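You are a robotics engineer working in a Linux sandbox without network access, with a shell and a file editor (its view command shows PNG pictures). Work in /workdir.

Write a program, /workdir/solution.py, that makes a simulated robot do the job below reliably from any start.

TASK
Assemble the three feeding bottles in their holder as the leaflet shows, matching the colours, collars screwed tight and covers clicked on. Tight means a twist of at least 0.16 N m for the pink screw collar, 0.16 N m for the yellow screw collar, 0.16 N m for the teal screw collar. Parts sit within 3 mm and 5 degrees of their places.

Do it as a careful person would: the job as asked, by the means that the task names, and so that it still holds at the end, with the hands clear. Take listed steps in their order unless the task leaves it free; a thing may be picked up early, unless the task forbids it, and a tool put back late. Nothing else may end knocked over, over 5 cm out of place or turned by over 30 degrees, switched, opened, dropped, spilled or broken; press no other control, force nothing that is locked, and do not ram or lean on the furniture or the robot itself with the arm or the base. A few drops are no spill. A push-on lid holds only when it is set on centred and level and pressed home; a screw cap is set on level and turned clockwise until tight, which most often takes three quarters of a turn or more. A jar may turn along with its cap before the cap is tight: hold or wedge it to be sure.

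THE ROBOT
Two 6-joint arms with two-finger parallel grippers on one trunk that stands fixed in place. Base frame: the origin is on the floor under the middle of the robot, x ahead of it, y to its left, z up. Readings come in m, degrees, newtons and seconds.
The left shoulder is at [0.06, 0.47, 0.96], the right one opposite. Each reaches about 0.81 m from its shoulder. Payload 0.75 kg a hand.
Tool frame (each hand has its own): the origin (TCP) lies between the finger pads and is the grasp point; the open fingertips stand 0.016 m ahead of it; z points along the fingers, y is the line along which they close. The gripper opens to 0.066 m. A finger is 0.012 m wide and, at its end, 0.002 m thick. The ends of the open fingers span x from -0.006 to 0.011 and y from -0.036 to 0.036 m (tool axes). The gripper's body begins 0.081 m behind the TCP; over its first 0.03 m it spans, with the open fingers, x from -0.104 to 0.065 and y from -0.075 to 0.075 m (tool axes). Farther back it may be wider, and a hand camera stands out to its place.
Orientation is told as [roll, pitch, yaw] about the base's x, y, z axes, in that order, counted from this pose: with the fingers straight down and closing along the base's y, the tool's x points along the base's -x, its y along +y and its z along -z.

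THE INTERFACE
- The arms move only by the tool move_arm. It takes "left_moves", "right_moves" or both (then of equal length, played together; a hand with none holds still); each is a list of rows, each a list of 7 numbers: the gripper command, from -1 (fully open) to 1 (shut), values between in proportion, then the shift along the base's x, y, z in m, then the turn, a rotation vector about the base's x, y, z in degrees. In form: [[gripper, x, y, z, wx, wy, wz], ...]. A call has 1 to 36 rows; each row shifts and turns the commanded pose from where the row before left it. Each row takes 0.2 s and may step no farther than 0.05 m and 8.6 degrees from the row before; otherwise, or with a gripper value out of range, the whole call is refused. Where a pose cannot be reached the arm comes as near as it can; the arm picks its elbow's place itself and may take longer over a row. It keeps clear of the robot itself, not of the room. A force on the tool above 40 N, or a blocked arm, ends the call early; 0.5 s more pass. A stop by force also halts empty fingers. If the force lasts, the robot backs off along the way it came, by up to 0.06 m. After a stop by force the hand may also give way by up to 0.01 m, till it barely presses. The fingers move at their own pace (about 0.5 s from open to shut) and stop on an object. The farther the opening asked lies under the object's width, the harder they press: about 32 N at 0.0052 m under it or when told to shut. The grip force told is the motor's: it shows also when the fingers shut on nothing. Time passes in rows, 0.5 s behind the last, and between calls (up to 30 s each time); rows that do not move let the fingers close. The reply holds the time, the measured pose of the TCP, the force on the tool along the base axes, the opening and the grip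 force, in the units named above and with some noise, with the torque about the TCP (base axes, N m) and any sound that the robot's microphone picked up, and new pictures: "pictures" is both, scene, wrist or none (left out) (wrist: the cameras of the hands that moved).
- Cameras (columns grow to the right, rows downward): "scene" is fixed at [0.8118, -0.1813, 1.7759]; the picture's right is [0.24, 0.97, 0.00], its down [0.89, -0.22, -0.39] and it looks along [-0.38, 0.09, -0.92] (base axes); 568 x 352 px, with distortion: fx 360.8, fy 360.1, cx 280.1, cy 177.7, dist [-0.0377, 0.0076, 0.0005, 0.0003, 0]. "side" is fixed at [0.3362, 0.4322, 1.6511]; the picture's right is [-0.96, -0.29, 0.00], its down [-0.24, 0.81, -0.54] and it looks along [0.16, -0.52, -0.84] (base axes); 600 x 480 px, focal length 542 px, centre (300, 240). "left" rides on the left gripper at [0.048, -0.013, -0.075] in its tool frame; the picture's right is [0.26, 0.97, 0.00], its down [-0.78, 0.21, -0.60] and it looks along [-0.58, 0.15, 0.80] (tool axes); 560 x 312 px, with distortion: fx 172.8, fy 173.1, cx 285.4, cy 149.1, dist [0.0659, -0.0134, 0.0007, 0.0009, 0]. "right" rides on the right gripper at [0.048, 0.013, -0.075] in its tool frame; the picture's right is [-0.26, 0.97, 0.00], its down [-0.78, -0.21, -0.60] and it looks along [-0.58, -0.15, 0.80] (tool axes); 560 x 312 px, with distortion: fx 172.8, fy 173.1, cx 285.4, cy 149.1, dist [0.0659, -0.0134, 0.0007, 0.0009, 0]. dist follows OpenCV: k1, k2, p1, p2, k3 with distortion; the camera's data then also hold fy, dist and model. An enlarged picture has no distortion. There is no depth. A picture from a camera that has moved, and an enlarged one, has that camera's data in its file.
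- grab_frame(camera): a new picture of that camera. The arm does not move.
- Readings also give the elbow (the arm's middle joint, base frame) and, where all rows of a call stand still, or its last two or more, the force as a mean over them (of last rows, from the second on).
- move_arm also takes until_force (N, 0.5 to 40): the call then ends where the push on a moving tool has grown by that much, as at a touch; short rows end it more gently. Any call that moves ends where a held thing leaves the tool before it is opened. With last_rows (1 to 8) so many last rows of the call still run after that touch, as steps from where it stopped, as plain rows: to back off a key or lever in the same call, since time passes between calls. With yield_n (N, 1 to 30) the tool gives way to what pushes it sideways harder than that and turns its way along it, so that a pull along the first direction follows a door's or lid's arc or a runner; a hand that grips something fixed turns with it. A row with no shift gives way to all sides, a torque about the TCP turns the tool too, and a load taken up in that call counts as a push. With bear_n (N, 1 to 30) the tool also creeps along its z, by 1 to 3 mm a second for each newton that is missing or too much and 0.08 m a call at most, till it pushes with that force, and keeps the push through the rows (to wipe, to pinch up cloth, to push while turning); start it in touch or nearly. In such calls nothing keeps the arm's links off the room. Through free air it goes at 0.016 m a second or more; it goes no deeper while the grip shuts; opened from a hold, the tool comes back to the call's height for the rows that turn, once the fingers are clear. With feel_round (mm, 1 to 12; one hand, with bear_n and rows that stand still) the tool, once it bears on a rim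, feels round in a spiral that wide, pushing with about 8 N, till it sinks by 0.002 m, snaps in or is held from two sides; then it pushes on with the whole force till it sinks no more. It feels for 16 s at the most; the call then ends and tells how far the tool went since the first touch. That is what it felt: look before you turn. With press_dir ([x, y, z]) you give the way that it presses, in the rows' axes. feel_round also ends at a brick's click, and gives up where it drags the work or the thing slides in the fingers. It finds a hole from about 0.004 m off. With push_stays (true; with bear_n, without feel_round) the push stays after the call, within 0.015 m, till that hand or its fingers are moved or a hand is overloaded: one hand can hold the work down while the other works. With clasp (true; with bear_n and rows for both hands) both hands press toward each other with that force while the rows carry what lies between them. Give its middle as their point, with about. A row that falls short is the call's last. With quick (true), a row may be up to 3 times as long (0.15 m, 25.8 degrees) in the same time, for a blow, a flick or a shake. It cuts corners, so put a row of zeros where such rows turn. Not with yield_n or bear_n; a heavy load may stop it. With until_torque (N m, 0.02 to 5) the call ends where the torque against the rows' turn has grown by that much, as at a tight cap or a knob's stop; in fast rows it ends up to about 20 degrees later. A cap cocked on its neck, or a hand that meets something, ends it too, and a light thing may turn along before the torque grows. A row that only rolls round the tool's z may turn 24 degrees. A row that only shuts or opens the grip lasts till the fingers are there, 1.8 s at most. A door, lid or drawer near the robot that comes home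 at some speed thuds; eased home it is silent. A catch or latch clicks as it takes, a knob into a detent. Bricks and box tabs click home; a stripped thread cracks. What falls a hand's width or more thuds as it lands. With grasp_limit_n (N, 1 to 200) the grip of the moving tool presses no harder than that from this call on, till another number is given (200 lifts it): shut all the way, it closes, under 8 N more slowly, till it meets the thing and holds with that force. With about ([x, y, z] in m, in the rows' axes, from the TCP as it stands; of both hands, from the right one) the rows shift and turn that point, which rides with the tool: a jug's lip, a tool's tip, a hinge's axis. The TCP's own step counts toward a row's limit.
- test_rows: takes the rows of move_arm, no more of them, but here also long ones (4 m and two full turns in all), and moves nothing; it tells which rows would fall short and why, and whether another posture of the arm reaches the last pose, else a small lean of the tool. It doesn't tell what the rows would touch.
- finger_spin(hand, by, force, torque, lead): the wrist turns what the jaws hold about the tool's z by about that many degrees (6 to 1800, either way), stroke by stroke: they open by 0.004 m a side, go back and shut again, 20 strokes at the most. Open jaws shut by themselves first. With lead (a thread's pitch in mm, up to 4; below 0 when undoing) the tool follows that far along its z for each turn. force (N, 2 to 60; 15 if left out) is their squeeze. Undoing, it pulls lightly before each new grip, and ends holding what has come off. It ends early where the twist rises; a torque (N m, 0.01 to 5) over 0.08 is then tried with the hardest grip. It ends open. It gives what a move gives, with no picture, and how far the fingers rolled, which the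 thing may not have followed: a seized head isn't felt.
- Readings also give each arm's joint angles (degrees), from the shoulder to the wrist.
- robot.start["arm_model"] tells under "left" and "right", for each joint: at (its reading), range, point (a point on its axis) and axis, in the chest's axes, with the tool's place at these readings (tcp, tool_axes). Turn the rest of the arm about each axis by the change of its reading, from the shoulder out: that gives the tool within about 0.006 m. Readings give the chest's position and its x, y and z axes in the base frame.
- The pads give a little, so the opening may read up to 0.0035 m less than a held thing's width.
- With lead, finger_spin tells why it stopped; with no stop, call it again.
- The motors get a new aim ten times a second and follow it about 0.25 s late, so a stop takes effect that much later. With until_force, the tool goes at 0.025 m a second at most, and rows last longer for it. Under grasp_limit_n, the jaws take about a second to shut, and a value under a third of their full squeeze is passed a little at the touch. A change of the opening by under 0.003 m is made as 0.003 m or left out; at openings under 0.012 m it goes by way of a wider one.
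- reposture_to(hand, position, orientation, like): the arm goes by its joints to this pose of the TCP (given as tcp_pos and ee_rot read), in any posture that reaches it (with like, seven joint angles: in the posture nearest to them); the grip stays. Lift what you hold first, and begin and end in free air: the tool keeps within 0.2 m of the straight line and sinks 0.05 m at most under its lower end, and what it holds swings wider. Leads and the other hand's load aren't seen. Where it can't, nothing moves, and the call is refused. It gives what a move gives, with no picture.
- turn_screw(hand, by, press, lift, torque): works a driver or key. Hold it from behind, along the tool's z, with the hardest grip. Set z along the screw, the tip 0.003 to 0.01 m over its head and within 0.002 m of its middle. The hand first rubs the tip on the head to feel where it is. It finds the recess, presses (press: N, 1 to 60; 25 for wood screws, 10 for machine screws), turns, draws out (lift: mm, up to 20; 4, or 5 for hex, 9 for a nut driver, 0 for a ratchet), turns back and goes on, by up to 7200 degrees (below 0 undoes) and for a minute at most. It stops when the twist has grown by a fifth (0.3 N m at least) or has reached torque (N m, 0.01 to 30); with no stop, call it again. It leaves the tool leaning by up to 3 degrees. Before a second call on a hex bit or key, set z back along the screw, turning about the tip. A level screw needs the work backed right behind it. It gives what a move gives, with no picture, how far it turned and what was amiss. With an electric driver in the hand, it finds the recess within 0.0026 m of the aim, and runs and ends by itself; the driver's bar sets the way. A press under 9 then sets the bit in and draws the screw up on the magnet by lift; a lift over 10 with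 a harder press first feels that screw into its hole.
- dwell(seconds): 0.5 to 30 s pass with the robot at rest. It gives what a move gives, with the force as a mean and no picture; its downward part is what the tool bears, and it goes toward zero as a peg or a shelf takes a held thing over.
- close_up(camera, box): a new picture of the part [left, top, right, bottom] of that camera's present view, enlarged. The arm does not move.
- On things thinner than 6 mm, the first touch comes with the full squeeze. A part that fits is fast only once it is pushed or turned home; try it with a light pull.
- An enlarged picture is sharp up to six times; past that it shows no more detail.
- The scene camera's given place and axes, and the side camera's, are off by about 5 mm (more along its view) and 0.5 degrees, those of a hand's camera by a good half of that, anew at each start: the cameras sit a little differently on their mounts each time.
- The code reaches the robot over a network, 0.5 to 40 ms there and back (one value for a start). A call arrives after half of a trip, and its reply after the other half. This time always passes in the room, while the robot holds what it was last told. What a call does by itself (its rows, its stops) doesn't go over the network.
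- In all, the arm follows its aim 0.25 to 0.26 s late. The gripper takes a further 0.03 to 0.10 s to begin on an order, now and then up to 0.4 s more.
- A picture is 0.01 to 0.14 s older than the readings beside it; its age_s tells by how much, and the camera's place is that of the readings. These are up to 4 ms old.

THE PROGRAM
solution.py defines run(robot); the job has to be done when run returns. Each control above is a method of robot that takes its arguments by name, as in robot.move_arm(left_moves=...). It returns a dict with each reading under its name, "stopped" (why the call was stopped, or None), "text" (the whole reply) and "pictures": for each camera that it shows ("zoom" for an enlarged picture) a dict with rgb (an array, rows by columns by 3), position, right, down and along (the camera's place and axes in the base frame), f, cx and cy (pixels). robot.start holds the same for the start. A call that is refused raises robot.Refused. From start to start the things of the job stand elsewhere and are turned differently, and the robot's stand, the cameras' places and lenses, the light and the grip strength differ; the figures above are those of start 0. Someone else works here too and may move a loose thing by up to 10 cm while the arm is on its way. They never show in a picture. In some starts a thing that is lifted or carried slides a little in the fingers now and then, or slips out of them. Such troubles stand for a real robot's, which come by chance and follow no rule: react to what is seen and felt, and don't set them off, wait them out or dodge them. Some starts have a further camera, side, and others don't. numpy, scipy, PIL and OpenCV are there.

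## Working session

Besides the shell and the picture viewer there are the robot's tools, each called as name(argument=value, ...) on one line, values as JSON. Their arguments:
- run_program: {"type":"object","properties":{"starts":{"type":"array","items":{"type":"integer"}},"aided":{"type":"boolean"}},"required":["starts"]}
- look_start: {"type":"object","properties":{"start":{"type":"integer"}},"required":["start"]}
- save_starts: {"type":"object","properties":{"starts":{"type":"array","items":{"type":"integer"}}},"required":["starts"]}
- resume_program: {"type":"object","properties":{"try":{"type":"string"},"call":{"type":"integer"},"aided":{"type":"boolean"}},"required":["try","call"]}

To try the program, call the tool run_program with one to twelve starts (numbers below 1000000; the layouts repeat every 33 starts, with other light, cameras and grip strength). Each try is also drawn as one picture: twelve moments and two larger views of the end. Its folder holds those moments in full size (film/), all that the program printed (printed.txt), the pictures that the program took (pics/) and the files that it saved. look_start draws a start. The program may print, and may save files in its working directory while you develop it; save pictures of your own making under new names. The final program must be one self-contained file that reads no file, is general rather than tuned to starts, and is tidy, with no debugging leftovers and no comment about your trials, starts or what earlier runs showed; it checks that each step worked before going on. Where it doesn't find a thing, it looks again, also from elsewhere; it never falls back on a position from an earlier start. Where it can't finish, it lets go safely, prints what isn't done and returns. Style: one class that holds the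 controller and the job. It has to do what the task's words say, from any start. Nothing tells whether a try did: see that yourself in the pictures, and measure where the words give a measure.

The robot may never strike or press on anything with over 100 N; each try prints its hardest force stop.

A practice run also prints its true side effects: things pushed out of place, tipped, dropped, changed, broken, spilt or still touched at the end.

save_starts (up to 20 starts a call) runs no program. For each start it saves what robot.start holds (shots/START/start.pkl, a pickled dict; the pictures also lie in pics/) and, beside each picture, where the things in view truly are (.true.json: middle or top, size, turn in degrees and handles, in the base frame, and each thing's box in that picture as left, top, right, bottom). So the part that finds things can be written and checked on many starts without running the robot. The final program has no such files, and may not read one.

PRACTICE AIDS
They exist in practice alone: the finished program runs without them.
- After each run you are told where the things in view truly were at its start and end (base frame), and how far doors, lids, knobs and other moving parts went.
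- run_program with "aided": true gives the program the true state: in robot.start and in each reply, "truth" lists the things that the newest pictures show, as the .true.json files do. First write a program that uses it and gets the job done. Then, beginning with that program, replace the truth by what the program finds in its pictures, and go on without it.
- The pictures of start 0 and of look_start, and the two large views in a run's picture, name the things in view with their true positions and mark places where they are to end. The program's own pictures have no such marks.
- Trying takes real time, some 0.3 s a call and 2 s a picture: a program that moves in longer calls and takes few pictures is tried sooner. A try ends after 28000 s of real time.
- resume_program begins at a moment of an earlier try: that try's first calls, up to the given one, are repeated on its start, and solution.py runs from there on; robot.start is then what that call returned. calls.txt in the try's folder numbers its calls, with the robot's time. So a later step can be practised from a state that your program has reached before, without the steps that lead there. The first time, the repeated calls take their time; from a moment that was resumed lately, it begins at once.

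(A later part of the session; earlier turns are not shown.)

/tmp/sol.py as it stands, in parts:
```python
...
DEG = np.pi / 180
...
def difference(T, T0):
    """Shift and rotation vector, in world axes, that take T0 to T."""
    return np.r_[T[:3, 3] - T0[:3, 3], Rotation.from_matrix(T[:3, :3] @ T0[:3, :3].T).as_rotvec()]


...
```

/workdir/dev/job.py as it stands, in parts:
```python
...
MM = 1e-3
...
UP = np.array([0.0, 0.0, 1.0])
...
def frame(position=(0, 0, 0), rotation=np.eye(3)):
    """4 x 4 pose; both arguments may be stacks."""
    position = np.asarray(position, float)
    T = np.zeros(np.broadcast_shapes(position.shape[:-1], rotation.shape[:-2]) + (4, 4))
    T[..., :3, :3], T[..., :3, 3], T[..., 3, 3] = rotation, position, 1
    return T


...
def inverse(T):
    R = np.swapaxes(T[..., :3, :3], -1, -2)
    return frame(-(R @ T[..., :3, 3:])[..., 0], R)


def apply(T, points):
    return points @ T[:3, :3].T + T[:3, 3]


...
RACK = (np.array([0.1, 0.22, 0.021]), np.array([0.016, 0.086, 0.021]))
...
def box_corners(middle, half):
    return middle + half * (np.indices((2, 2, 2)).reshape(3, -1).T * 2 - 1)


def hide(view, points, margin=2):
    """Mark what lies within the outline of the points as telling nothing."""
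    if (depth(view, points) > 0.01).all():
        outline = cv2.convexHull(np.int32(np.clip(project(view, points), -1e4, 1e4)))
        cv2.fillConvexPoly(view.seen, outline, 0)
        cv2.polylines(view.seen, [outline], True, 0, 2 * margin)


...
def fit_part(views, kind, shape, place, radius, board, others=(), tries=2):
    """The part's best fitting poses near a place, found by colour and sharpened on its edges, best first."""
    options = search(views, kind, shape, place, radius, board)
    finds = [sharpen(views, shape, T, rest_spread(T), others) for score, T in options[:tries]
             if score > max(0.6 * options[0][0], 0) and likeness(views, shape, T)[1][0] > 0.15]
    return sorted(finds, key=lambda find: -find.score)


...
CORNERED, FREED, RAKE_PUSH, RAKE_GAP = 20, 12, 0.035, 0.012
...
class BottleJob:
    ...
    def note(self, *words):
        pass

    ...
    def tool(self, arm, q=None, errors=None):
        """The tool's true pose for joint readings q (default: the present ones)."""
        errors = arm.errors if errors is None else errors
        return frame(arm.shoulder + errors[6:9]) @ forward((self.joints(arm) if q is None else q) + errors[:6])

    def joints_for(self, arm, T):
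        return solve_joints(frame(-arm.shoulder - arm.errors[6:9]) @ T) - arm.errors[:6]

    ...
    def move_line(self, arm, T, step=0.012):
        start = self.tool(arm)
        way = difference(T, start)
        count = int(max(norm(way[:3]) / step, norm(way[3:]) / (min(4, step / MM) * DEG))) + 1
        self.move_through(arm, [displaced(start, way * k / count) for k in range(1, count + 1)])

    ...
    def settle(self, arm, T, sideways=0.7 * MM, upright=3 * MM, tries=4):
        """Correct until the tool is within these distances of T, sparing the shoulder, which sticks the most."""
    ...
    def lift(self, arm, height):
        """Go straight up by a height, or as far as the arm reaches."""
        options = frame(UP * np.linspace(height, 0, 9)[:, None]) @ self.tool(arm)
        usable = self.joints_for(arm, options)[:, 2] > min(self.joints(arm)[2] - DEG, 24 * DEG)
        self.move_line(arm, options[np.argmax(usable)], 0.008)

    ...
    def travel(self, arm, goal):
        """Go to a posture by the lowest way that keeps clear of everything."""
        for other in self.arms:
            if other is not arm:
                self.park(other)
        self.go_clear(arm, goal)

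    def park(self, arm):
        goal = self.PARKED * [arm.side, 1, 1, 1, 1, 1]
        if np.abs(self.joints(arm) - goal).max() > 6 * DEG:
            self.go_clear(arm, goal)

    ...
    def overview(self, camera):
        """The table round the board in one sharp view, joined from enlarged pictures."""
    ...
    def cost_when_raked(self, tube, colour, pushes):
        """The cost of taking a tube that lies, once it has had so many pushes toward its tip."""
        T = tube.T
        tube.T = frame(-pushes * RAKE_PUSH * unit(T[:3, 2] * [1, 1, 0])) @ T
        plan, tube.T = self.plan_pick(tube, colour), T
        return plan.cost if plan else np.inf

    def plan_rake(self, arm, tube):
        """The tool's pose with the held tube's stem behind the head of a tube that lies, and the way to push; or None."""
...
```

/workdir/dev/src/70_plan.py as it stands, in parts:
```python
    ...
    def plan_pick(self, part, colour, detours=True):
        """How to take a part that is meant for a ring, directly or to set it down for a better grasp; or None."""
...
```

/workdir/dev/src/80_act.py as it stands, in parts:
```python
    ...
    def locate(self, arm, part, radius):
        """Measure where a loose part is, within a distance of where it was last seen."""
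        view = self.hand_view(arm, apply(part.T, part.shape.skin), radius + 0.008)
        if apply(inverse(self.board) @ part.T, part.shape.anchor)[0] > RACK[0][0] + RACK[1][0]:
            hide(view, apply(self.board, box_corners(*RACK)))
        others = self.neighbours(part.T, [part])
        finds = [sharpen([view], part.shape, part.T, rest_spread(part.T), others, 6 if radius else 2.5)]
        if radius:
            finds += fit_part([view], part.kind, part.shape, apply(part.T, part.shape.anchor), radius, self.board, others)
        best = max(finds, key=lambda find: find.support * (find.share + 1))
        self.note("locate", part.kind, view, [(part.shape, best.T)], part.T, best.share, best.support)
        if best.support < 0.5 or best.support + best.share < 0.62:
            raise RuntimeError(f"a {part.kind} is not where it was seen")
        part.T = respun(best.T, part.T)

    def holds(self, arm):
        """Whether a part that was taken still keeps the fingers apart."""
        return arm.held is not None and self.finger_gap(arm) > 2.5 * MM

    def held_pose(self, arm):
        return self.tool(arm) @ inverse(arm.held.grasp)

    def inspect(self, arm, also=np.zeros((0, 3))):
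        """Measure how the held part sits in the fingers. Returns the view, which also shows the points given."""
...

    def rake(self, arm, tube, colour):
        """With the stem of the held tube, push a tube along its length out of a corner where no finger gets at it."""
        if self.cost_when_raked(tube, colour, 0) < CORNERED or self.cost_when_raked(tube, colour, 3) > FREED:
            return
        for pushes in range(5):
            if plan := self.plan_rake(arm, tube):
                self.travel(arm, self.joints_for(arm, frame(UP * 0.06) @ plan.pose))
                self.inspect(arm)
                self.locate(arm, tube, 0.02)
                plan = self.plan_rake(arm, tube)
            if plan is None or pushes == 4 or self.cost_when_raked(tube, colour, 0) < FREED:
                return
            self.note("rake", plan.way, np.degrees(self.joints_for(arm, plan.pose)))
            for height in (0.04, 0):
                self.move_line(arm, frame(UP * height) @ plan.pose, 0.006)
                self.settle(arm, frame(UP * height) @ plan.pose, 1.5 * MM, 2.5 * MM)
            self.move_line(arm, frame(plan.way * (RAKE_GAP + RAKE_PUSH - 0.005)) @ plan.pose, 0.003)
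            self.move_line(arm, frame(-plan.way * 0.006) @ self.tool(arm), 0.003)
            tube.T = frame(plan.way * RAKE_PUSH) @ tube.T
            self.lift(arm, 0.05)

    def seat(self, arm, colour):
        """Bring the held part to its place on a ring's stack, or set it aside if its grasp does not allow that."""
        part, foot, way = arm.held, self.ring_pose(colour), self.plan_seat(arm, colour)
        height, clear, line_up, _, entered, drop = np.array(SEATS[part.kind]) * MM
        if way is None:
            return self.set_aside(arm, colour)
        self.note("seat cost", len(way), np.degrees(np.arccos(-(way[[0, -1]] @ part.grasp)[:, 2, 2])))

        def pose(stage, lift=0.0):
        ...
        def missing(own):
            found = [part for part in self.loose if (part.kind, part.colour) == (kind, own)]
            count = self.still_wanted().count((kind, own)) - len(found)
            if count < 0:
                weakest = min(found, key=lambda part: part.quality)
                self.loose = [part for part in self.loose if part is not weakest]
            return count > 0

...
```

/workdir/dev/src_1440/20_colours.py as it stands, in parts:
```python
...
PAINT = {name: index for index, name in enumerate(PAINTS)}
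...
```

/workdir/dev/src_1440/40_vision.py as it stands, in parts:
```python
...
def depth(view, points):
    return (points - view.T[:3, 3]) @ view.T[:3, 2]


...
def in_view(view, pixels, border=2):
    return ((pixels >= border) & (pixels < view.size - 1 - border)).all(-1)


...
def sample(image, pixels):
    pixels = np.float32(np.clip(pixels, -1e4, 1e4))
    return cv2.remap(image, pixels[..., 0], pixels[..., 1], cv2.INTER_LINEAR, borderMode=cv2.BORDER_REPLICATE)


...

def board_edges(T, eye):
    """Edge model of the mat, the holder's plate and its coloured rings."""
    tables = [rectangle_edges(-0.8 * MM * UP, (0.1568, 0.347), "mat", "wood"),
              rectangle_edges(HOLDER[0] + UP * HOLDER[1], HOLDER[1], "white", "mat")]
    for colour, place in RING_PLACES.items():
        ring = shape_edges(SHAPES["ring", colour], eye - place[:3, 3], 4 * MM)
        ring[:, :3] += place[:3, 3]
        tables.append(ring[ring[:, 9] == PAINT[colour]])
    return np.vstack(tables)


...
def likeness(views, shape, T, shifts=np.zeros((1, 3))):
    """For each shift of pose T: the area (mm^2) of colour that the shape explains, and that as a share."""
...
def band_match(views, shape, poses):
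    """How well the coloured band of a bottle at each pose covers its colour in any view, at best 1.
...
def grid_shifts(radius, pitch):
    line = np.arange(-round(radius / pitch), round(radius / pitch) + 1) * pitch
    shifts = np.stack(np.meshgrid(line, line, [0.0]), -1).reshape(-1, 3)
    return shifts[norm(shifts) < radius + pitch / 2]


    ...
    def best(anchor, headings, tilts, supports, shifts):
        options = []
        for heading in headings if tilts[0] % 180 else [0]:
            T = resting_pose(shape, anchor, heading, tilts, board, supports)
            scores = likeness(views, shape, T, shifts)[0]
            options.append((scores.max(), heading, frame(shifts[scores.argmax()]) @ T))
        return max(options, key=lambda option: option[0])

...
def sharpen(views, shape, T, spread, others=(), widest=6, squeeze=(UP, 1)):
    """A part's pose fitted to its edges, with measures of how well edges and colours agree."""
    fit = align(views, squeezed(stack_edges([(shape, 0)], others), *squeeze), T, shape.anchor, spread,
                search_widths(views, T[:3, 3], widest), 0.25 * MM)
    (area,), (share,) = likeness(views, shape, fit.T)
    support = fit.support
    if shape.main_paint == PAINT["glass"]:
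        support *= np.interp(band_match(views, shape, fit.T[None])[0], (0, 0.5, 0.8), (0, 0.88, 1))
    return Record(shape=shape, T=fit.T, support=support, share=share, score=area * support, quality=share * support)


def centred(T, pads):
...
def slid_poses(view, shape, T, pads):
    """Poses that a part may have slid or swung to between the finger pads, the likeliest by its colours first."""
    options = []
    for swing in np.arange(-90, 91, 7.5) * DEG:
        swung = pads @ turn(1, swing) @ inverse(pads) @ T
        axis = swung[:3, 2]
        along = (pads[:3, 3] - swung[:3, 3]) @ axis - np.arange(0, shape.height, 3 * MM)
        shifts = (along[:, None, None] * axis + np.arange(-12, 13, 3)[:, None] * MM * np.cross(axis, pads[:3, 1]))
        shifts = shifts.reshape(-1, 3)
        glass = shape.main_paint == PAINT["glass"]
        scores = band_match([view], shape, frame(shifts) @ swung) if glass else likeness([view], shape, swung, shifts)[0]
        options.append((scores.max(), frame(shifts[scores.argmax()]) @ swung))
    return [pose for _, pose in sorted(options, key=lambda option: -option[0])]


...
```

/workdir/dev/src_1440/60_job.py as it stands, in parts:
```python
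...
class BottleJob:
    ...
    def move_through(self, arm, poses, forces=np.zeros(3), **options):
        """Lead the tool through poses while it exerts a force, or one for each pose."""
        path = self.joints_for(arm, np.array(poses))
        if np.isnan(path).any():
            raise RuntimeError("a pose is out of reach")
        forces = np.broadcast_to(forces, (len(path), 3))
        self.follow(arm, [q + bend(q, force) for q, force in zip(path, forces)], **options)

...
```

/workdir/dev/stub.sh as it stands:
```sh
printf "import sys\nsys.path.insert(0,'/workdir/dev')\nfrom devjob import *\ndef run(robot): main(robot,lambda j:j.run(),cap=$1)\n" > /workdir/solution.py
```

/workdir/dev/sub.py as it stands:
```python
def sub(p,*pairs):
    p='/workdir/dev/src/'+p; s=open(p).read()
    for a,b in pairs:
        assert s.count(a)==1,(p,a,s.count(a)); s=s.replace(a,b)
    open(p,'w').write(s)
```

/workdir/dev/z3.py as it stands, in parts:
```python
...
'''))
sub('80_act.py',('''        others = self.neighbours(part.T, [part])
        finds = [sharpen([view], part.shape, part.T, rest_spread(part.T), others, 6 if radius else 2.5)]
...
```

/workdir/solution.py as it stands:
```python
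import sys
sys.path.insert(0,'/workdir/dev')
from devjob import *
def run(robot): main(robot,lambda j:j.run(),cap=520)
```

View /workdir/dev/v/m.png

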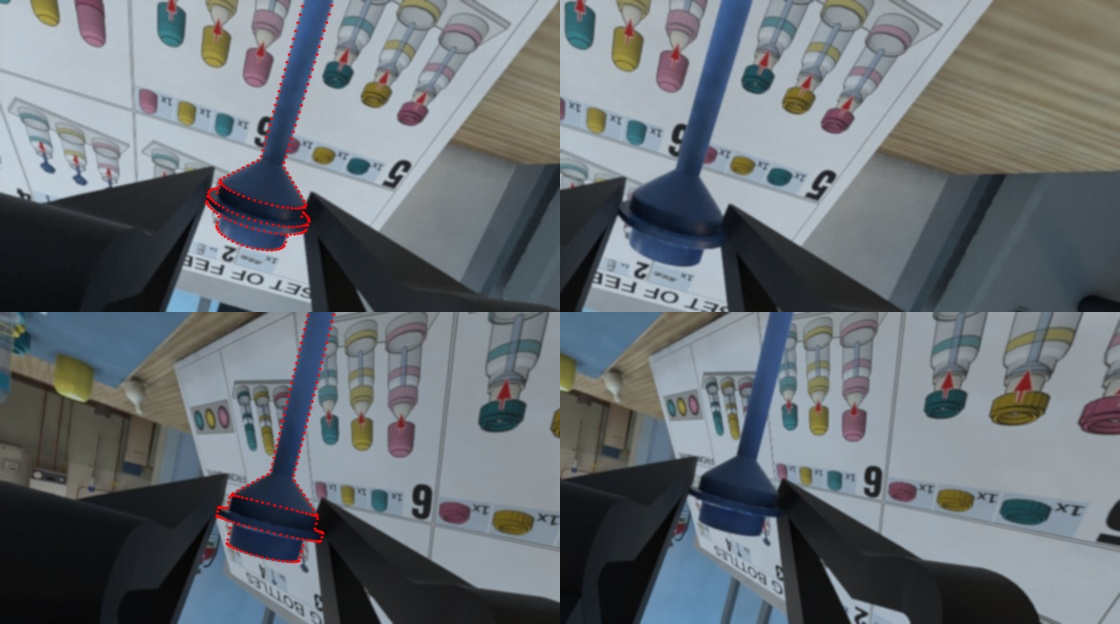

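```bash
cd /workdir/dev; python - <<'E'
from sub import sub
s=open('src/80_act.py').read()
a=s.index('    def rake(self'); b=s.index('    def seat(self')
s=s[:a]+'''    def rake(self, arm, tube, colour):
        """With the stem of the held tube, push a tube along its length out of a corner where no finger gets at it."""
        if self.cost_when_raked(tube, colour, 0) < CORNERED or self.cost_when_raked(tube, colour, 3) > FREED:
            return
        for _ in range(5):
            plan, grasp = self.plan_rake(arm, tube), arm.held.grasp
            if plan is None:
                return
            self.note("rake", plan.way, np.degrees(self.joints_for(arm, plan.pose)))
            self.travel(arm, self.joints_for(arm, frame(UP * 0.06) @ plan.pose))
            self.inspect(arm)
            pose = frame(apply(plan.pose, inverse(grasp)[:3, 3] - inverse(arm.held.grasp)[:3, 3]), plan.pose[:3, :3])
            for height in (0.04, 0):
                self.move_line(arm, frame(UP * height) @ pose, 0.006)
                self.settle(arm, frame(UP * height) @ pose, 1.5 * MM, 2.5 * MM)
            self.note("rake down", apply(inverse(self.board), self.held_pose(arm)[:3, 3]) / MM, self.reading[arm.name + "_ft_force"])
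            self.move_line(arm, frame(plan.way * (RAKE_GAP + RAKE_PUSH - 0.005)) @ pose, 0.003)
            self.note("rake end", apply(inverse(self.board), self.held_pose(arm)[:3, 3]) / MM, self.reading[arm.name + "_ft_force"])
            self.move_line(arm, frame(-plan.way * 0.006) @ self.tool(arm), 0.003)
            self.lift(arm, 0.05)
            self.park(arm)
            self.find_again(tube, plan.way * RAKE_PUSH * 0.7)
            if self.cost_when_raked(tube, colour, 0) < FREED:
                return

'''+s[b:]
open('src/80_act.py','w').write(s)
sub('80_act.py',('''        if apply(inverse(self.board) @ part.T, part.shape.anchor)[0] > RACK[0][0] + RACK[1][0]:
            hide(view, apply(self.board, box_corners(*RACK)))
''',''),
('''    def holds(self, arm):
''','''    def find_again(self, part, shift):
        """Measure with the fixed cameras where a loose part is that has been pushed by about so much."""
        views = [self.overview(camera) for camera in self.fixed_cameras]
        finds = fit_part(views, part.kind, part.shape, apply(part.T, part.shape.anchor) + shift, 0.035, self.board)
        if not finds or finds[0].quality < 0.1:
            raise RuntimeError(f"a {part.kind} is not where it was pushed")
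        part.T = finds[0].T
        self.note("found again", finds[0].quality, apply(inverse(self.board) @ part.T, np.outer([0, 0.087], UP)).ravel() / MM)

    def holds(self, arm):
'''))
E
python build.py; ls ../runs/029_start169/ck ../runs/029_start235/ck | head -30; cat w1.py | head -20; grep -n "" ../runs/029_start169/calls.txt | sed -n 128,136p; cat ../runs/024_start103/solution.py | head -30
```

```text
../runs/029_start169/ck:
112_bottle_1.pkl
132_bottle_0.pkl
168_tube_3.pkl
213_tube_3.pkl
265_tube_2.pkl
283_tube_2.pkl
302_tube_1.pkl
314_tube_1.pkl
33_calibrated.pkl
349_tube_1.pkl
74_bottle_2.pkl
95_bottle_1.pkl

../runs/029_start235/ck:
110_bottle_1.pkl
133_bottle_0.pkl
164_tube_3.pkl
206_tube_3.pkl
253_tube_2.pkl
272_tube_2.pkl
277_tube_2.pkl
315_tube_1.pkl
325_tube_1.pkl
33_calibrated.pkl
69_bottle_2.pkl
91_bottle_1.pkl
from devjob import *
import sys
def restore(path):
    j=BottleJob.__new__(BottleJob); j.__dict__.update(load(path)); return j
if __name__=='__main__':
    j=restore(sorted(glob.glob('../runs/023_start122/ck/8[5-9]*cover_1.pkl'))[0]); p=j.loose[0]; arm=j.arms[1]
    print(p.T.round(3),apply(inverse(j.leaflet),p.T[:3,3]),np.degrees(arm.errors[:6]),arm.errors[6:9]); H=grasps('cover')
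    for careful in (False,True):
        c,P=j.pick_costs(arm,p,p.T,np.ones(len(H),bool),careful); print(careful,c.min(),np.isfinite(c).sum())
    poses=(p.T@j.TURNS)[:,None]@H.pose; q=j.joints_for(arm,poses); ok=np.isfinite(q).all(-1)&(np.abs(poses[...,2,1])<.72)
    s=strain(q); print(ok.sum(),np.isfinite(s[ok]).sum())
    i=np.argsort(np.where(ok,s+(poses[...,2,1]/.3)**2,np.inf).ravel())[:6]
    for k in i:
        a,b=np.unravel_index(k,s.shape); P=poses[a,b]; pts=hand_points(.061)
        print('%.1f'%s[a,b],np.degrees(q[a,b]).round(),np.degrees(j.joints_for(arm,frame(UP*.03)@P)).round(),'slant %.0f'%np.degrees(H.slant[b]),P[:3,2].round(2),P[:3,1].round(2),'low %.3f'%(apply(P,pts[:,:3])[:,2].min()-j.board[2,3]))
128:128 197.3 s close_up
129:129 198.7 s move_arm
130:130 199.6 s move_arm
131:131 201.2 s move_arm
132:132 201.2 s close_up
133:133 202.1 s move_arm
134:134 202.9 s move_arm
135:135 203.6 s move_arm
136:136 205.6 s move_arm
import sys
sys.path.insert(0,'/workdir/dev')
from devjob import *
def hard(j):
    j.prepare()
    for n in range(7):
        try:
            j.free_hands(); j.survey()
            reach=lambda p:min(norm((apply(p.T,p.shape.anchor)-a.shoulder)[:2]) for a in j.arms)
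            p=max([p for p in j.loose if p.kind in('tube','cover')],key=reach); j.note('hardest',p.kind,reach(p),apply(inverse(j.board)@p.T,p.shape.anchor)*1e3)
            plan=j.plan_pick(p,'pink')
            if plan is None:
                j.note('no plan'); j.advance('bottle'); continue
            if plan.direct: return
            plan=j.pick(p,'pink',plan); j.set_aside(plan.arm,'pink'); j.note('mark','aside'); return
        except j.MISHAPS as m: j.note('mishap',m)
def run(robot): main(robot,hard,cap=420)
```

```bash
cd /workdir/dev; sh stub.sh 540
```

```text
(no output)
```

run_program(starts=[169,202,235])

```text
start 169: the program ran to its end; ended at 541 s after 407 calls; force stops 0; side effects: feed teat2 is still touched; picture: runs/030_start169/film.png
truly, at the start (base frame, m): pink feeding bottle middle [0.589, 0.331, 0.765], turned 175.0 degrees; blue vent tube middle [0.442, 0.034, 0.764], turned 109.0 degrees; silicone teat middle [0.715, -0.379, 0.767], turned -31.0 degrees; yellow feeding bottle middle [0.402, -0.083, 0.805], turned -169.0 degrees; blue vent tube middle [0.672, 0.136, 0.764], turned 10.0 degrees; silicone teat middle [0.433, -0.149, 0.773], turned -11.0 degrees; teal feeding bottle middle [0.434, 0.218, 0.805], turned -124.0 degrees; blue vent tube middle [0.523, 0.079, 0.764], turned 24.0 degrees; silicone teat middle [0.403, -0.491, 0.751], turned -145.0 degrees; pink screw collar middle [0.418, -0.332, 0.763], turned -80.0 degrees; pink teat cover middle [0.403, -0.234, 0.776], turned -127.0 degrees; yellow screw collar middle [0.56, -0.263, 0.763], turned -90.0 degrees; yellow teat cover middle [0.631, -0.378, 0.776], turned -61.0 degrees; teal screw collar middle [0.56, -0.34, 0.763], turned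 -90.0 degrees; teal teat cover middle [0.514, -0.418, 0.776], turned -85.0 degrees
truly, at the end (base frame, m): pink feeding bottle middle [0.56, -0.016, 0.814], turned 88.0 degrees; blue vent tube middle [0.56, -0.094, 0.834], turned 66.0 degrees; silicone teat middle [0.715, -0.379, 0.767], turned -31.0 degrees; yellow feeding bottle middle [0.56, -0.095, 0.814], turned 147.0 degrees; blue vent tube middle [0.56, -0.015, 0.834], turned 160.0 degrees; silicone teat middle [0.556, -0.024, 0.929], turned 54.0 degrees; teal feeding bottle middle [0.56, -0.176, 0.814], turned -116.0 degrees; blue vent tube middle [0.559, -0.175, 0.834], turned -161.0 degrees; silicone teat middle [0.403, -0.491, 0.751], turned -145.0 degrees; pink screw collar middle [0.418, -0.332, 0.763], turned -80.0 degrees; pink teat cover middle [0.403, -0.234, 0.776], turned -127.0 degrees; yellow screw collar middle [0.56, -0.263, 0.763], turned -90.0 degrees; yellow teat cover middle [0.631, -0.378, 0.776], turned -61.0 degrees; teal screw collar middle [0.56, -0.34, 0.763], turned -90.0 degrees; teal teat cover middle [0.514, -0.418, 0.776], turned -85.0 degrees; bottle holder middle [0.56, -0.095, 0.768], turned -90.0 degrees
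Trying again: a pose is out of reach

start 202: the program ran to its end; ended at 541 s after 398 calls; force stops 0; side effects: feed teat1 is still touched; picture: runs/030_start202/film.png
truly, at the start (base frame, m): pink feeding bottle middle [0.589, 0.331, 0.765], turned 175.0 degrees; blue vent tube middle [0.442, 0.034, 0.764], turned 109.0 degrees; silicone teat middle [0.715, -0.379, 0.767], turned -31.0 degrees; yellow feeding bottle middle [0.402, -0.083, 0.805], turned -169.0 degrees; blue vent tube middle [0.672, 0.136, 0.764], turned 10.0 degrees; silicone teat middle [0.433, -0.149, 0.773], turned -11.0 degrees; teal feeding bottle middle [0.434, 0.218, 0.805], turned -124.0 degrees; blue vent tube middle [0.523, 0.079, 0.764], turned 24.0 degrees; silicone teat middle [0.403, -0.491, 0.751], turned -145.0 degrees; pink screw collar middle [0.418, -0.332, 0.763], turned -80.0 degrees; pink teat cover middle [0.403, -0.234, 0.776], turned -127.0 degrees; yellow screw collar middle [0.56, -0.263, 0.763], turned -90.0 degrees; yellow teat cover middle [0.631, -0.378, 0.776], turned -61.0 degrees; teal screw collar middle [0.56, -0.34, 0.763], turned -90.0 degrees; teal teat cover middle [0.514, -0.418, 0.776], turned -85.0 degrees; bottle holder middle [0.56, -0.095, 0.768], turned -90.0 degrees
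truly, at the end (base frame, m): pink feeding bottle middle [0.56, -0.015, 0.814], turned 34.0 degrees; blue vent tube middle [0.559, -0.095, 0.834], turned 60.0 degrees; silicone teat middle [0.56, -0.083, 0.899], turned 29.0 degrees; yellow feeding bottle middle [0.56, -0.095, 0.814], turned 176.0 degrees; blue vent tube middle [0.56, -0.015, 0.834], turned 20.0 degrees; silicone teat middle [0.56, -0.015, 0.891], turned 12.0 degrees; teal feeding bottle middle [0.56, -0.175, 0.814], turned -125.0 degrees; blue vent tube middle [0.56, -0.175, 0.834], turned -169.0 degrees; silicone teat middle [0.403, -0.491, 0.751], turned -145.0 degrees; pink screw collar middle [0.418, -0.332, 0.763], turned -80.0 degrees; pink teat cover middle [0.403, -0.234, 0.776], turned -127.0 degrees; yellow screw collar middle [0.56, -0.263, 0.763], turned -90.0 degrees; yellow teat cover middle [0.631, -0.378, 0.776], turned -61.0 degrees; teal screw collar middle [0.56, -0.34, 0.763], turned -90.0 degrees; teal teat cover middle [0.514, -0.418, 0.776], turned -85.0 degrees; bottle holder middle [0.56, -0.095, 0.768], turned -90.0 degrees

start 235: the program ran to its end; ended at 541 s after 387 calls; force stops 0; side effects: none; picture: runs/030_start235/film.png
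truly, at the start (base frame, m): pink feeding bottle middle [0.588, 0.331, 0.765], turned 175.0 degrees; blue vent tube middle [0.442, 0.034, 0.764], turned 109.0 degrees; silicone teat middle [0.715, -0.379, 0.767], turned -31.0 degrees; yellow feeding bottle middle [0.402, -0.083, 0.805], turned -169.0 degrees; blue vent tube middle [0.672, 0.136, 0.764], turned 10.0 degrees; silicone teat middle [0.433, -0.149, 0.773], turned -11.0 degrees; teal feeding bottle middle [0.434, 0.218, 0.805], turned -124.0 degrees; blue vent tube middle [0.523, 0.079, 0.764], turned 24.0 degrees; silicone teat middle [0.403, -0.491, 0.751], turned -145.0 degrees; pink screw collar middle [0.418, -0.332, 0.763], turned -80.0 degrees; pink teat cover middle [0.403, -0.234, 0.776], turned -127.0 degrees; yellow screw collar middle [0.56, -0.263, 0.763], turned -90.0 degrees; yellow teat cover middle [0.631, -0.378, 0.776], turned -61.0 degrees; teal screw collar middle [0.56, -0.34, 0.763], turned -90.0 degrees; teal teat cover middle [0.514, -0.418, 0.776], turned -85.0 degrees; bottle work board middle [0.535, -0.095, 0.767], turned -90.0 degrees
truly, at the end (base frame, m): pink feeding bottle middle [0.56, -0.014, 0.814], turned 34.0 degrees; blue vent tube middle [0.56, -0.095, 0.834], turned 71.0 degrees; silicone teat middle [0.715, -0.379, 0.767], turned -31.0 degrees; yellow feeding bottle middle [0.559, -0.095, 0.814], turned 145.0 degrees; blue vent tube middle [0.56, -0.013, 0.834], turned 169.0 degrees; silicone teat middle [0.56, -0.013, 0.891], turned 61.0 degrees; teal feeding bottle middle [0.56, -0.175, 0.814], turned 162.0 degrees; blue vent tube middle [0.56, -0.174, 0.834], turned -174.0 degrees; silicone teat middle [0.403, -0.491, 0.751], turned -145.0 degrees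; pink screw collar middle [0.418, -0.332, 0.763], turned -80.0 degrees; pink teat cover middle [0.403, -0.234, 0.776], turned -127.0 degrees; yellow screw collar middle [0.56, -0.263, 0.763], turned -90.0 degrees; yellow teat cover middle [0.631, -0.378, 0.776], turned -61.0 degrees; teal screw collar middle [0.56, -0.34, 0.763], turned -90.0 degrees; teal teat cover middle [0.514, -0.418, 0.776], turned -85.0 degrees; bottle holder middle [0.56, -0.095, 0.768], turned -90.0 degrees
```

```bash
cd /workdir/runs; for s in 169 202 235; do echo "== $s"; awk '/===== bottle 0/{f=1} /===== tube 0/{f=0} f' 030_start$s/log.txt | grep -E " (rake|found|plan|MISHAP|aside|=====|gripped) " | cut -c1-170 | head -42; done
```

```text
== 169
 134   207  ===== bottle 0 real 426 cpu 42
 158   216  plan left 2.541 True 36.200 75.000
 164   238  gripped 34.600 12.200 [-2.7 -0.7 -3.1]
 167   240  rake [-0.131  0.991 -0.   ] [ -40.2   63.8   51.4   89.5   28.1 -101. ]
 172   254  rake down [142.6 175.8   4.9] [-7.9, 7.1, 3.4]
 173   258  rake end [140.4 215.1  15.5] [7.7, -5.8, -5.7]
 194   268  found again 0.252 [133.  307.4   3.9 139.4 222.   19.2]
 194   268  rake [-0.075  0.997 -0.   ] [-38.8  62.7  48.7  67.4  34.3 -82.4]
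 199   283  rake down [134.8 209.9   5.4] [-5.9, 5.3, 2.1]
 200   286  rake end [135.7 248.9  11. ] [8.9, -6.2, -4.3]
 221   296  found again 0.387 [145.4 340.5   3.1 138.  255.3  18.8]
 221   296  rake [ 0.086  0.996 -0.   ] [-35.5  61.2  47.3  49.7  37.1 -61.9]
 227   312  rake down [131.3 243.5   5.1] [-5.1, 3.7, 1.0]
 228   316  rake end [137.  281.7  14.1] [8.8, -8.5, -3.0]
 249   325  found again 0.447 [159.4 369.8  -1.4 141.4 287.3  19.6]
 259   344  ===== tube 2 real 818 cpu 73
 259   344  plan left 4.734 False 36.200 100.000
 266   358  gripped 34.600 11.800 [ 1.8 -0.8 -0.6]
 269   360  aside 1.527 [0.377 0.036 0.752] [ 0.491 -0.85   0.191]
 277   371  ===== tube 2 real 876 cpu 79
 277   371  plan right 0.524 True 36.200 50.000
 284   387  gripped 34.600 12.600 [ 0.7  2.1 -1.2]
 296   407  ===== tube 1 real 944 cpu 82
 296   407  plan left 9.787 False 7.800 90.000
 303   424  gripped 6.800 24.500 [ 1.7 -0.9 -0.5]
 306   426  aside 1.438 [0.377 0.036 0.752] [ 0.491 -0.85   0.191]
 314   437  ===== tube 1 real 1002 cpu 85
 314   437  plan right 0.433 True 36.200 50.000
 321   452  gripped 34.600 11.300 [ 1.7  1.1 -0.2]
== 202
 138   209  ===== bottle 0 real 446 cpu 38
 157   218  plan left 2.436 True 36.200 75.000
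 164   237  gripped 34.800 12.400 [ 0.6 -0.3 -2.3]
 167   239  rake [-0.13   0.992 -0.   ] [ -40.3   63.3   51.8   90.3   28.4 -102.8]
 173   254  rake down [143.1 177.7   7.2] [-5.9, 4.8, 1.9]
 174   257  rake end [139.9 214.   16. ] [7.9, -5.8, -4.6]
 190   267  found again 0.252 [125.7 305.4   5.4 138.2 220.7  20.8]
 190   267  rake [-0.141  0.99  -0.   ] [-38.7  61.9  49.8  69.6  33.8 -86.6]
 194   281  rake down [135.5 209.4   4.9] [-7.7, 6.7, 3.3]
 195   285  rake end [132.3 246.3  15.4] [7.8, -5.5, -4.9]
 211   294  found again 0.373 [126.8 337.1   4.3 135.4 252.2  20.8]
 211   294  rake [-0.096  0.995 -0.   ] [-38.6  61.   51.5  71.   40.9 -89.2]
 220   312  rake down [132.6 238.8  11.7] [-0.7, 1.5, -3.1]
 221   316  rake end [130.6 280.2   9.3] [7.5, -5.8, -3.9]
 237   326  found again 0.488 [134.6 372.5  -0.2 134.4 288.2  21. ]
 247   343  ===== tube 2 real 824 cpu 65
 247   343  plan left 4.707 False 36.200 100.000
 253   356  gripped 34.600 12.400 [-0.4 -2.3  0.8]
 256   358  aside 1.505 [0.39  0.035 0.749] [ 0.491 -0.85   0.191]
 264   368  ===== tube 2 real 873 cpu 70
 264   368  plan right 0.503 True 36.200 50.000
 271   384  gripped 34.600 13.100 [1.7 2.2 0.4]
 283   401  ===== tube 1 real 936 cpu 72
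 283   401  plan left 7.946 False 7.800 100.000
 292   418  gripped 6.800 22.800 [-0.   0.8 -1. ]
 295   421  aside 1.323 [0.405 0.135 0.749] [0.17  0.967 0.191]
 306   437  ===== tube 1 real 1012 cpu 75
 306   437  plan left 0.277 True 36.200 45.000
 313   449  gripped 34.600 12.800 [ 0.6 -1.1 -0. ]
== 235
 140   213  ===== bottle 0 real 449 cpu 41
 159   222  plan left 2.685 True 36.200 75.000
 165   243  gripped 34.400 12.800 [-2.  -0.8 -2.3]
 168   245  rake [-0.126  0.992 -0.   ] [ -40.2   64.4   50.3   89.4   28.6 -101.7]
 175   262  rake down [143.3 178.    5.5] [-3.1, 2.3, 1.3]
 176   265  rake end [140.5 214.5  15.8] [8.0, -6.9, -5.3]
 192   275  found again 0.477 [130.3 305.3   3.7 139.5 220.4  20.5]
 192   275  rake [-0.102  0.995 -0.   ] [ -40.2   62.2   54.4   88.3   35.5 -103.7]
 198   290  rake down [139.1 208.7   5.9] [-8.4, 7.4, 3.6]
 199   293  rake end [136.4 246.6  13.9] [7.8, -7.1, -4.9]
 215   303  found again 0.546 [130.4 337.8   3.5 135.9 252.6  20.4]
 215   303  rake [-0.059  0.998 -0.   ] [-38.6  62.2  49.5  68.9  41.8 -86.3]
 221   318  rake down [132.3 240.7   5.5] [-8.4, 7.2, 1.6]
 222   322  rake end [132.4 277.9  15.2] [9.0, -6.9, -4.4]
 238   331  found again 0.589 [137.6 367.3   0.7 134.6 282.7  20.6]
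 248   349  ===== tube 2 real 812 cpu 71
 248   349  plan left 4.825 False 36.200 105.000
 257   365  gripped 34.400 12.500 [ 1.2 -1.1 10.1]
 260   367  aside 1.605 [0.394 0.046 0.746] [ 0.491 -0.85   0.191]
 268   378  ===== tube 2 real 877 cpu 76
 268   378  plan right 0.508 True 36.200 50.000
 275   393  gripped 34.400 13.300 [ 0.7  1.7 -0.6]
 288   411  ===== tube 1 real 947 cpu 78
 288   411  plan left 8.590 False 7.800 100.000
 298   429  gripped 6.800 18.500 [-0.9  2.1  0.3]
 301   432  aside 1.510 [ 0.427 -0.009  0.746] [ 0.17  -0.967  0.191]
 311   445  ===== tube 1 real 1052 cpu 82
 311   445  plan right 0.377 True 36.200 45.000
 318   460  gripped 34.400 12.300 [1.2 1.4 0.5]
```

```bash
cd /workdir/runs; grep -B8 -A10 MISHAP 030_start169/log.txt | cut -c1-200; cd ../dev; python final.py /tmp/sol.py; awk 'length>120{print FILENAME":"FNR": "$0}' src/*.py | grep -v "self.note("
```

```text
 391   528  stack pink d [ 1.8  1.6 -0.4  0.1  0.1 -0. ] 179.00 0.65 at [26.4 84.8  8.6] tilt 0.1
 391   528  down [ 1.3 -1.7  6.7] [-9.1, -7.1, 5.1]
 392   529  relaxed 7.084
 395   531  inspect teat d [-1.3 -1.5 -1.3  7.3 -4.  -0.3] 1.04 0.91 in hand [-0.1  0.5  9.7] axis [-0.441  0.039 -0.897]
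 395   531  stack pink d [-1.5 -2.7  1.7  0.1  0.   0. ] 223.00 0.78 at [25.  81.9 10.7] tilt 0.1
 399   534  lined [-0.109  0.502 -0.165  0.067 -0.067  0.124]
 401   537  dipped [ 0.579  0.403  0.256  0.061 -0.094  0.355] [1.8, 1.1, 2.1]
 403   538  hooked [-0.5 -0.4 -1.   0.2 -0.6 -1.6] [-8.7, -6.4, -0.5]
 403   538  MISHAP a pose is out of reach @ advance:2092 seat:1924 move_line:1122 move_through:1128
 403   538  ===== teat 3 real 1314 cpu 97
 406   540  inspect teat d [ 0.4  0.1 -0.   2.7 -1.4 -0. ] 1.04 0.95 in hand [-0.2  0.1  9.9] axis [-0.393  0.042 -0.919]
 407   540  end real 1325 cpu 97
unused: []
unused in board_edges {'T'}
long lines: [565, 671, 739, 837, 1356, 1620, 1635, 1671, 1760, 1979, 2056, 2084] total 2163
src/40_vision.py:251:         jacobian, moved, step = np.c_[slope, np.cross(points - pose[:3, 3], slope)], difference(pose, start), np.zeros(6)
src/40_vision.py:357:         _, heading, T = best(place, np.arange(count) * pitch, [tilt], None, grid_shifts(radius, max(radius / 4, 5 * MM)))
src/40_vision.py:425:         scores = band_match([view], shape, frame(shifts) @ swung) if glass else likeness([view], shape, swung, shifts)[0]
src/40_vision.py:523:     colours = sample(view.rgb, pixels)[in_view(view, pixels) & (depth(view, points) > 0) & (sample(view.seen, pixels) > 0.5)]
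src/60_job.py:341:         """Find the parts that are not yet in the holder with the fixed cameras, and a sought kind with the hands' too."""
src/70_plan.py:200:         """The tool's pose with the held tube's stem behind the head of a tube that lies, and the way to push; or None."""
src/70_plan.py:215:         """How to turn a collar: arm, grasp, the way to tip the bottle, and the turns at which a stroke starts and ends."""
src/80_act.py:13:             finds += fit_part([view], part.kind, part.shape, apply(part.T, part.shape.anchor), radius, self.board, others)
src/80_act.py:107:                 finds += [sharpen([view], part.shape, start, [0.003] * 3 + [0.1] * 3, others, widest) for start in starts]
src/80_act.py:345:                 self.move_through(arm, [pose(angle) for angle in np.linspace(turned, 0, int(turned / (8 * DEG)) + 2)[1:]])
src/80_act.py:423:                 plans = [(self.plan_pick(part, colour, detours), part) for part in parts if part.colour in (None, colour)]
src/80_act.py:451:         """Find the parts for a step. Look on the stacks where one may be, and with the hands' cameras if any is missing."""
```

```bash
cd /workdir/runs; awk '/===== tube 0/{f=1} f' 030_start169/log.txt | cut -c1-200 | head -50; grep -c . 028_start*/log.txt | head -3; grep -h MISHAP 028_start*/log.txt | cut -c1-160
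```

```text
 334   470  ===== tube 0 real 1071 cpu 87
 340   480  track 0.560 [ 0.007 -0.069 -0.     0.     0.     0.019]
 358   480  surveyed 9 of 9 tcov:t1/q0.83 pcov:t1/q0.84 ycov:t1/q0.80 tcol:t1/q0.81 pcol:t0/q0.74 ycol:t0/q0.71 tea:t23/q0.65 tea:t111/q0.52 tea:t0/q0.46
 358   480  plan right 0.320 True 30.200 35.000
 360   493  locate teat d [ 0.7 -1.8  0.9  0.   0.6  0. ] 0.62 0.95 at [-101.8  -56.2   15.6] tilt 0.6
 362   494  locate teat d [ 0.5  0.1 -0.6  0.1 -0.1 -0. ] 0.60 0.98 at [-101.3  -56.1   15.1] tilt 0.5
 364   498  gripped 32.000 3.600 [ 2.   1.9 -0. ]
 367   500  inspect teat d [ 2.5  2.1  0.7 -0.1 -0.3 -0. ] 0.89 0.96 in hand [-0.7  0.1  9.2] axis [-0.575  0.011 -0.818]
 367   500  seat cost 4 [53.1 35.1]
 369   506  inspect teat d [-0.1 -0.2  0.1 -0.1 -0.5 -0.2] 0.89 0.99 in hand [-0.6  0.2  9. ] axis [-0.574  0.02  -0.819]
 369   506  stack pink d [-0.9  1.7  1.   0.1  0.  -0. ] 204.00 0.65 at [24.  81.9 10. ] tilt 0.1
 369   506  audit tube 0.233 0.633
 371   507  inspect teat d [-0.3 -0.2 -0.2 -2.   0.8 -0. ] 0.86 0.97 in hand [-0.3  0.3  8.9] axis [-0.604  0.021 -0.796]
 371   507  stack pink d [-0.8 -0.7  1.9 -0.   0.1  0. ] 195.00 0.74 at [23.1 81.  10.9] tilt 0.1
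 373   509  lined [-0.8  0.3 -2.1 -0.1  0.4  0.6]
 375   511  dipped [ 0.7 -1.2 -1.7  0.   0.2 -0.2] [-0.5, -0.7, 1.9]
 377   513  hooked [ 0.1 -0.3  2.  -0.2 -0.6 -1.7] [-6.9, -4.4, 1.5]
 379   515  inspect teat d [-0.1 -0.   0.5 -0.4  0.7  0. ] 0.86 0.96 in hand [-0.6  0.4  8.4] axis [-0.613  0.013 -0.79 ]
 379   515  stack pink d [ 1.6  1.5 -1.4  0.1  0.  -0. ] 192.00 0.69 at [24.9 82.8  7.6] tilt 0.1
 379   515  down [ 0.4 -1.1 10.5] [-10.2, -9.1, 2.7]
 380   517  relaxed 9.355
 383   519  inspect teat d [ 1.1  2.   0.6 -4.4 -0.5 -0.7] 1.01 0.96 in hand [-2.4  0.3 10.1] axis [-0.664  0.051 -0.746]
 383   519  stack pink d [-0.1  0.5 -0.2  0.  -0.1 -0. ] 227.00 0.77 at [24.9 83.   8.8] tilt 0.1
 386   522  lined [-0.5  0.8  2.3  0.2 -0.3 -0.6]
 387   524  dipped [ 0.137 -0.51  -0.894  0.017 -0.032 -0.357] [-3.9, -2.1, 3.8]
 389   525  hooked [ 0.2  0.3  0.  -0.4 -0.3 -1.7] [-5.2, -5.5, 4.6]
 391   528  inspect teat d [ 0.5  0.3 -0.4  7.4 -1.2  0.1] 1.01 0.82 in hand [-2.4 -0.1 10.5] axis [-0.565  0.022 -0.825]
 391   528  stack pink d [ 1.8  1.6 -0.4  0.1  0.1 -0. ] 179.00 0.65 at [26.4 84.8  8.6] tilt 0.1
 391   528  down [ 1.3 -1.7  6.7] [-9.1, -7.1, 5.1]
 392   529  relaxed 7.084
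 395   531  inspect teat d [-1.3 -1.5 -1.3  7.3 -4.  -0.3] 1.04 0.91 in hand [-0.1  0.5  9.7] axis [-0.441  0.039 -0.897]
 395   531  stack pink d [-1.5 -2.7  1.7  0.1  0.   0. ] 223.00 0.78 at [25.  81.9 10.7] tilt 0.1
 399   534  lined [-0.109  0.502 -0.165  0.067 -0.067  0.124]
 401   537  dipped [ 0.579  0.403  0.256  0.061 -0.094  0.355] [1.8, 1.1, 2.1]
 403   538  hooked [-0.5 -0.4 -1.   0.2 -0.6 -1.6] [-8.7, -6.4, -0.5]
 403   538  MISHAP a pose is out of reach @ advance:2092 seat:1924 move_line:1122 move_through:1128
 403   538  ===== teat 3 real 1314 cpu 97
 406   540  inspect teat d [ 0.4  0.1 -0.   2.7 -1.4 -0. ] 1.04 0.95 in hand [-0.2  0.1  9.9] axis [-0.393  0.042 -0.919]
 407   540  end real 1325 cpu 97
028_start148/log.txt:422
028_start158/log.txt:459
028_start161/log.txt:486
 113   171  MISHAP stopped in row 6 (right hand): the held thing left the tool; the commanded pose is now the measured one @ advance:2031 seat:1851 travel:1168 
 355   460  MISHAP a collar is not where it was seen @ advance:2029 pick:1767 locate:1652
 788   996  MISHAP the cover of the pink bottle does not sit well @ advance:2031 seat:1887
 300   408  MISHAP a collar is not where it was seen @ advance:2029 pick:1767 locate:1652
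  96   165  MISHAP a bottle is not where it was seen @ advance:2029 pick:1767 locate:1652
 308   423  MISHAP the teat does not go onto the pink bottle's place @ advance:2031 seat:1876
 335   433  MISHAP the teat does not go onto the pink bottle's place @ advance:2031 seat:1876
 401   503  MISHAP the teat of the pink bottle does not sit well @ advance:2031 seat:1887
```

```bash
cd /workdir/dev; python - <<'E'
from sub import sub
sub('40_vision.py',
('''        jacobian, moved, step = np.c_[slope, np.cross(points - pose[:3, 3], slope)], difference(pose, start), np.zeros(6)
''','''        jacobian = np.c_[slope, np.cross(points - pose[:3, 3], slope)]
        moved, step = difference(pose, start), np.zeros(6)
'''),
('''        _, heading, T = best(place, np.arange(count) * pitch, [tilt], None, grid_shifts(radius, max(radius / 4, 5 * MM)))
''','''        shifts = grid_shifts(radius, max(radius / 4, 5 * MM))
        _, heading, T = best(place, np.arange(count) * pitch, [tilt], None, shifts)
'''),
('''        glass = shape.main_paint == PAINT["glass"]
        scores = band_match([view], shape, frame(shifts) @ swung) if glass else likeness([view], shape, swung, shifts)[0]
''','''        if shape.main_paint == PAINT["glass"]:
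            scores = band_match([view], shape, frame(shifts) @ swung)
        else:
            scores = likeness([view], shape, swung, shifts)[0]
'''),
('''    colours = sample(view.rgb, pixels)[in_view(view, pixels) & (depth(view, points) > 0) & (sample(view.seen, pixels) > 0.5)]
''','''    shown = in_view(view, pixels) & (depth(view, points) > 0) & (sample(view.seen, pixels) > 0.5)
    colours = sample(view.rgb, pixels)[shown]
'''),
('def board_edges(T, eye):','def board_edges(_, eye):'))
sub('60_job.py',('"""Find the parts that are not yet in the holder with the fixed cameras, and a sought kind with the hands\' too."""',
'"""Find the loose parts with the fixed cameras, and a sought kind with the hands\' cameras too."""'))
sub('70_plan.py',('"""The tool\'s pose with the held tube\'s stem behind the head of a tube that lies, and the way to push; or None."""',
'"""The tool\'s pose with the held tube\'s stem behind a lying tube\'s head, and the way to push; or None."""'),
('"""How to turn a collar: arm, grasp, the way to tip the bottle, and the turns at which a stroke starts and ends."""',
'"""How to turn a collar: arm, grasp, the way to tip the bottle, and where a stroke starts and ends."""'))
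sub('80_act.py',
('''            finds += fit_part([view], part.kind, part.shape, apply(part.T, part.shape.anchor), radius, self.board, others)
''','''            place = apply(part.T, part.shape.anchor)
            finds += fit_part([view], part.kind, part.shape, place, radius, self.board, others)
'''),
('''                finds += [sharpen([view], part.shape, start, [0.003] * 3 + [0.1] * 3, others, widest) for start in starts]
''','''                finds += [sharpen([view], part.shape, start, [0.003] * 3 + [0.1] * 3, others, widest)
                          for start in starts]
'''),
('''                self.move_through(arm, [pose(angle) for angle in np.linspace(turned, 0, int(turned / (8 * DEG)) + 2)[1:]])
''','''                way_back = np.linspace(turned, 0, int(turned / (8 * DEG)) + 2)[1:]
                self.move_through(arm, [pose(angle) for angle in way_back])
'''),
('''                plans = [(self.plan_pick(part, colour, detours), part) for part in parts if part.colour in (None, colour)]
''','''                plans = [(self.plan_pick(part, colour, detours), part)
                         for part in parts if part.colour in (None, colour)]
'''),
('"""Find the parts for a step. Look on the stacks where one may be, and with the hands\' cameras if any is missing."""',
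'"""Find the parts for a step, also on the stacks where one may be. Look more closely if any is missing."""'))
E
python build.py; python final.py /tmp/sol.py; cat src/20_colours.py
```

```text
unused: []
long lines: [] total 2172


# ---------------------------------------------------------------- colours

PAINTS = ("any", "other", "mat", "wood", "white", "dark", "glass", "cream", "blue",
          *COLOURS, *("pale " + colour for colour in COLOURS))
PAINT = {name: index for index, name in enumerate(PAINTS)}
MAT_RGB = np.array([95.0, 130.0, 160.0])
# Paint, weight, then mean, spread and correlations of its tint, in a picture balanced on the mat.
TINTS = (
    ("mat", 4, (-0.294, 0.199, -0.02), (0.023, 0.021, 0.12), (-0.19, -0.11, -0.11)),
    ("wood", 4, (0.075, -0.173, 0.07), (0.025, 0.029, 0.15), (-0.44, -0.38, 0.26)),
    ("white", 1.5, (-0.084, 0.078, 0.36), (0.022, 0.022, 0.13), (-0.23, 0.10, -0.14)),
    ("dark", 4, (-0.062, 0.063, -1.31), (0.129, 0.110, 0.28), (-0.79, -0.23, 0.19)),
    ("glass", 1.5, (-0.212, 0.168, 0.02), (0.039, 0.026, 0.13), (-0.54, 0.07, -0.08)),
    ("glass", 0.6, (-0.054, 0.031, 0.06), (0.045, 0.058, 0.13), (-0.79, -0.19, 0.09)),
    ("cream", 1, (-0.036, -0.028, 0.21), (0.035, 0.035, 0.18), (-0.66, -0.08, 0.09)),
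    ("cream", 0.3, (-0.004, -0.068, -0.05), (0.032, 0.038, 0.2), (-0.8, 0, 0)),
    ("blue", 1, (-0.383, 0.376, -0.05), (0.055, 0.048, 0.21), (-0.77, 0.21, -0.40)),
    ("pink", 1, (0.381, 0.282, -0.30), (0.096, 0.039, 0.20), (0.50, -0.33, -0.31)),
    ("pale pink", 1, (0.233, 0.214, -0.01), (0.047, 0.029, 0.24), (0.08, -0.17, -0.44)),
    ("pale pink", 0.3, (0.223, 0.223, 0.13), (0.080, 0.041, 0.12), (0.84, -0.37, -0.40)),
    ("yellow", 1, (0.059, -0.842, 0.03), (0.049, 0.330, 0.20), (-0.74, -0.09, -0.03)),
    ("pale yellow", 1, (0.020, -0.606, 0.23), (0.036, 0.094, 0.20), (-0.58, -0.18, -0.14)),
    ("pale yellow", 0.3, (-0.001, -0.411, 0.38), (0.031, 0.192, 0.10), (-0.56, 0.09, -0.12)),
    ("teal", 1, (-0.911, 0.159, -0.15), (0.277, 0.036, 0.23), (-0.44, 0.17, -0.18)),
    ("pale teal", 1, (-0.675, 0.142, 0.08), (0.057, 0.023, 0.23), (-0.04, -0.30, -0.26)),
    ("pale teal", 0.3, (-0.588, 0.139, 0.17), (0.180, 0.023, 0.11), (-0.60, 0.17, -0.20)),
)
TINT_LOW, TINT_STEP, TINT_COUNT = np.float32([-1.5, -1.5, -2.0]), np.float32([0.0125, 0.0125, 0.14]), (176, 176, 21)


def tint_code(rgb):
    """Row of PAINT_ODDS for each colour: log red/green, log blue/green and log brightness, binned."""
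    red, green, blue = np.moveaxis(np.log((rgb + 8) / 138), -1, 0)
    bins = ((np.stack([red - green, blue - green, green], -1) - TINT_LOW) / TINT_STEP + 0.5).astype(np.int32)
    return np.ravel_multi_index(tuple(np.moveaxis(bins, -1, 0)), TINT_COUNT, mode="clip").astype(np.int32)


def paint_odds():
    """For every tint, the chance that it belongs to each paint."""
    tints = np.indices(TINT_COUNT, np.float32).reshape(3, -1).T * TINT_STEP + TINT_LOW
    odds = np.zeros((len(PAINTS), len(tints)), np.float32)
    for paint, weight, mean, spread, (ab, ac, bc) in TINTS:
        lit = (weight, mean, np.outer(spread, spread) * [[1, ab, ac], [ab, 1, bc], [ac, bc, 1]])
        shaded = (weight / 4, mean - 0.6 * UP, lit[2] * [[1.5, 1.5, 0], [1.5, 1.5, 0], [0, 0, 0]] + np.diag(0.08 * UP))
        for share, middle, covariance in (lit,) if paint in ("dark", "glass", "white") else (lit, shaded):
            root = np.linalg.cholesky(covariance)
            z = (tints - np.float32(middle)) @ np.float32(np.linalg.inv(root).T)
            odds[PAINT[paint]] += share / np.prod(np.diag(root)) * (1 + (z * z).sum(1) / 6) ** -4.5
    odds /= odds.sum(0) + 0.3
    for colour in COLOURS:
        strong, pale = odds[PAINT[colour]], odds[PAINT["pale " + colour]]
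        strong[:], pale[:] = strong + 0.7 * pale, pale + 0.7 * strong
    odds[PAINT["glass"]] += odds[PAINT["white"]]
    odds[PAINT["any"]] = 1
    return odds.T.astype(np.float16)


PAINT_ODDS = paint_odds()
```

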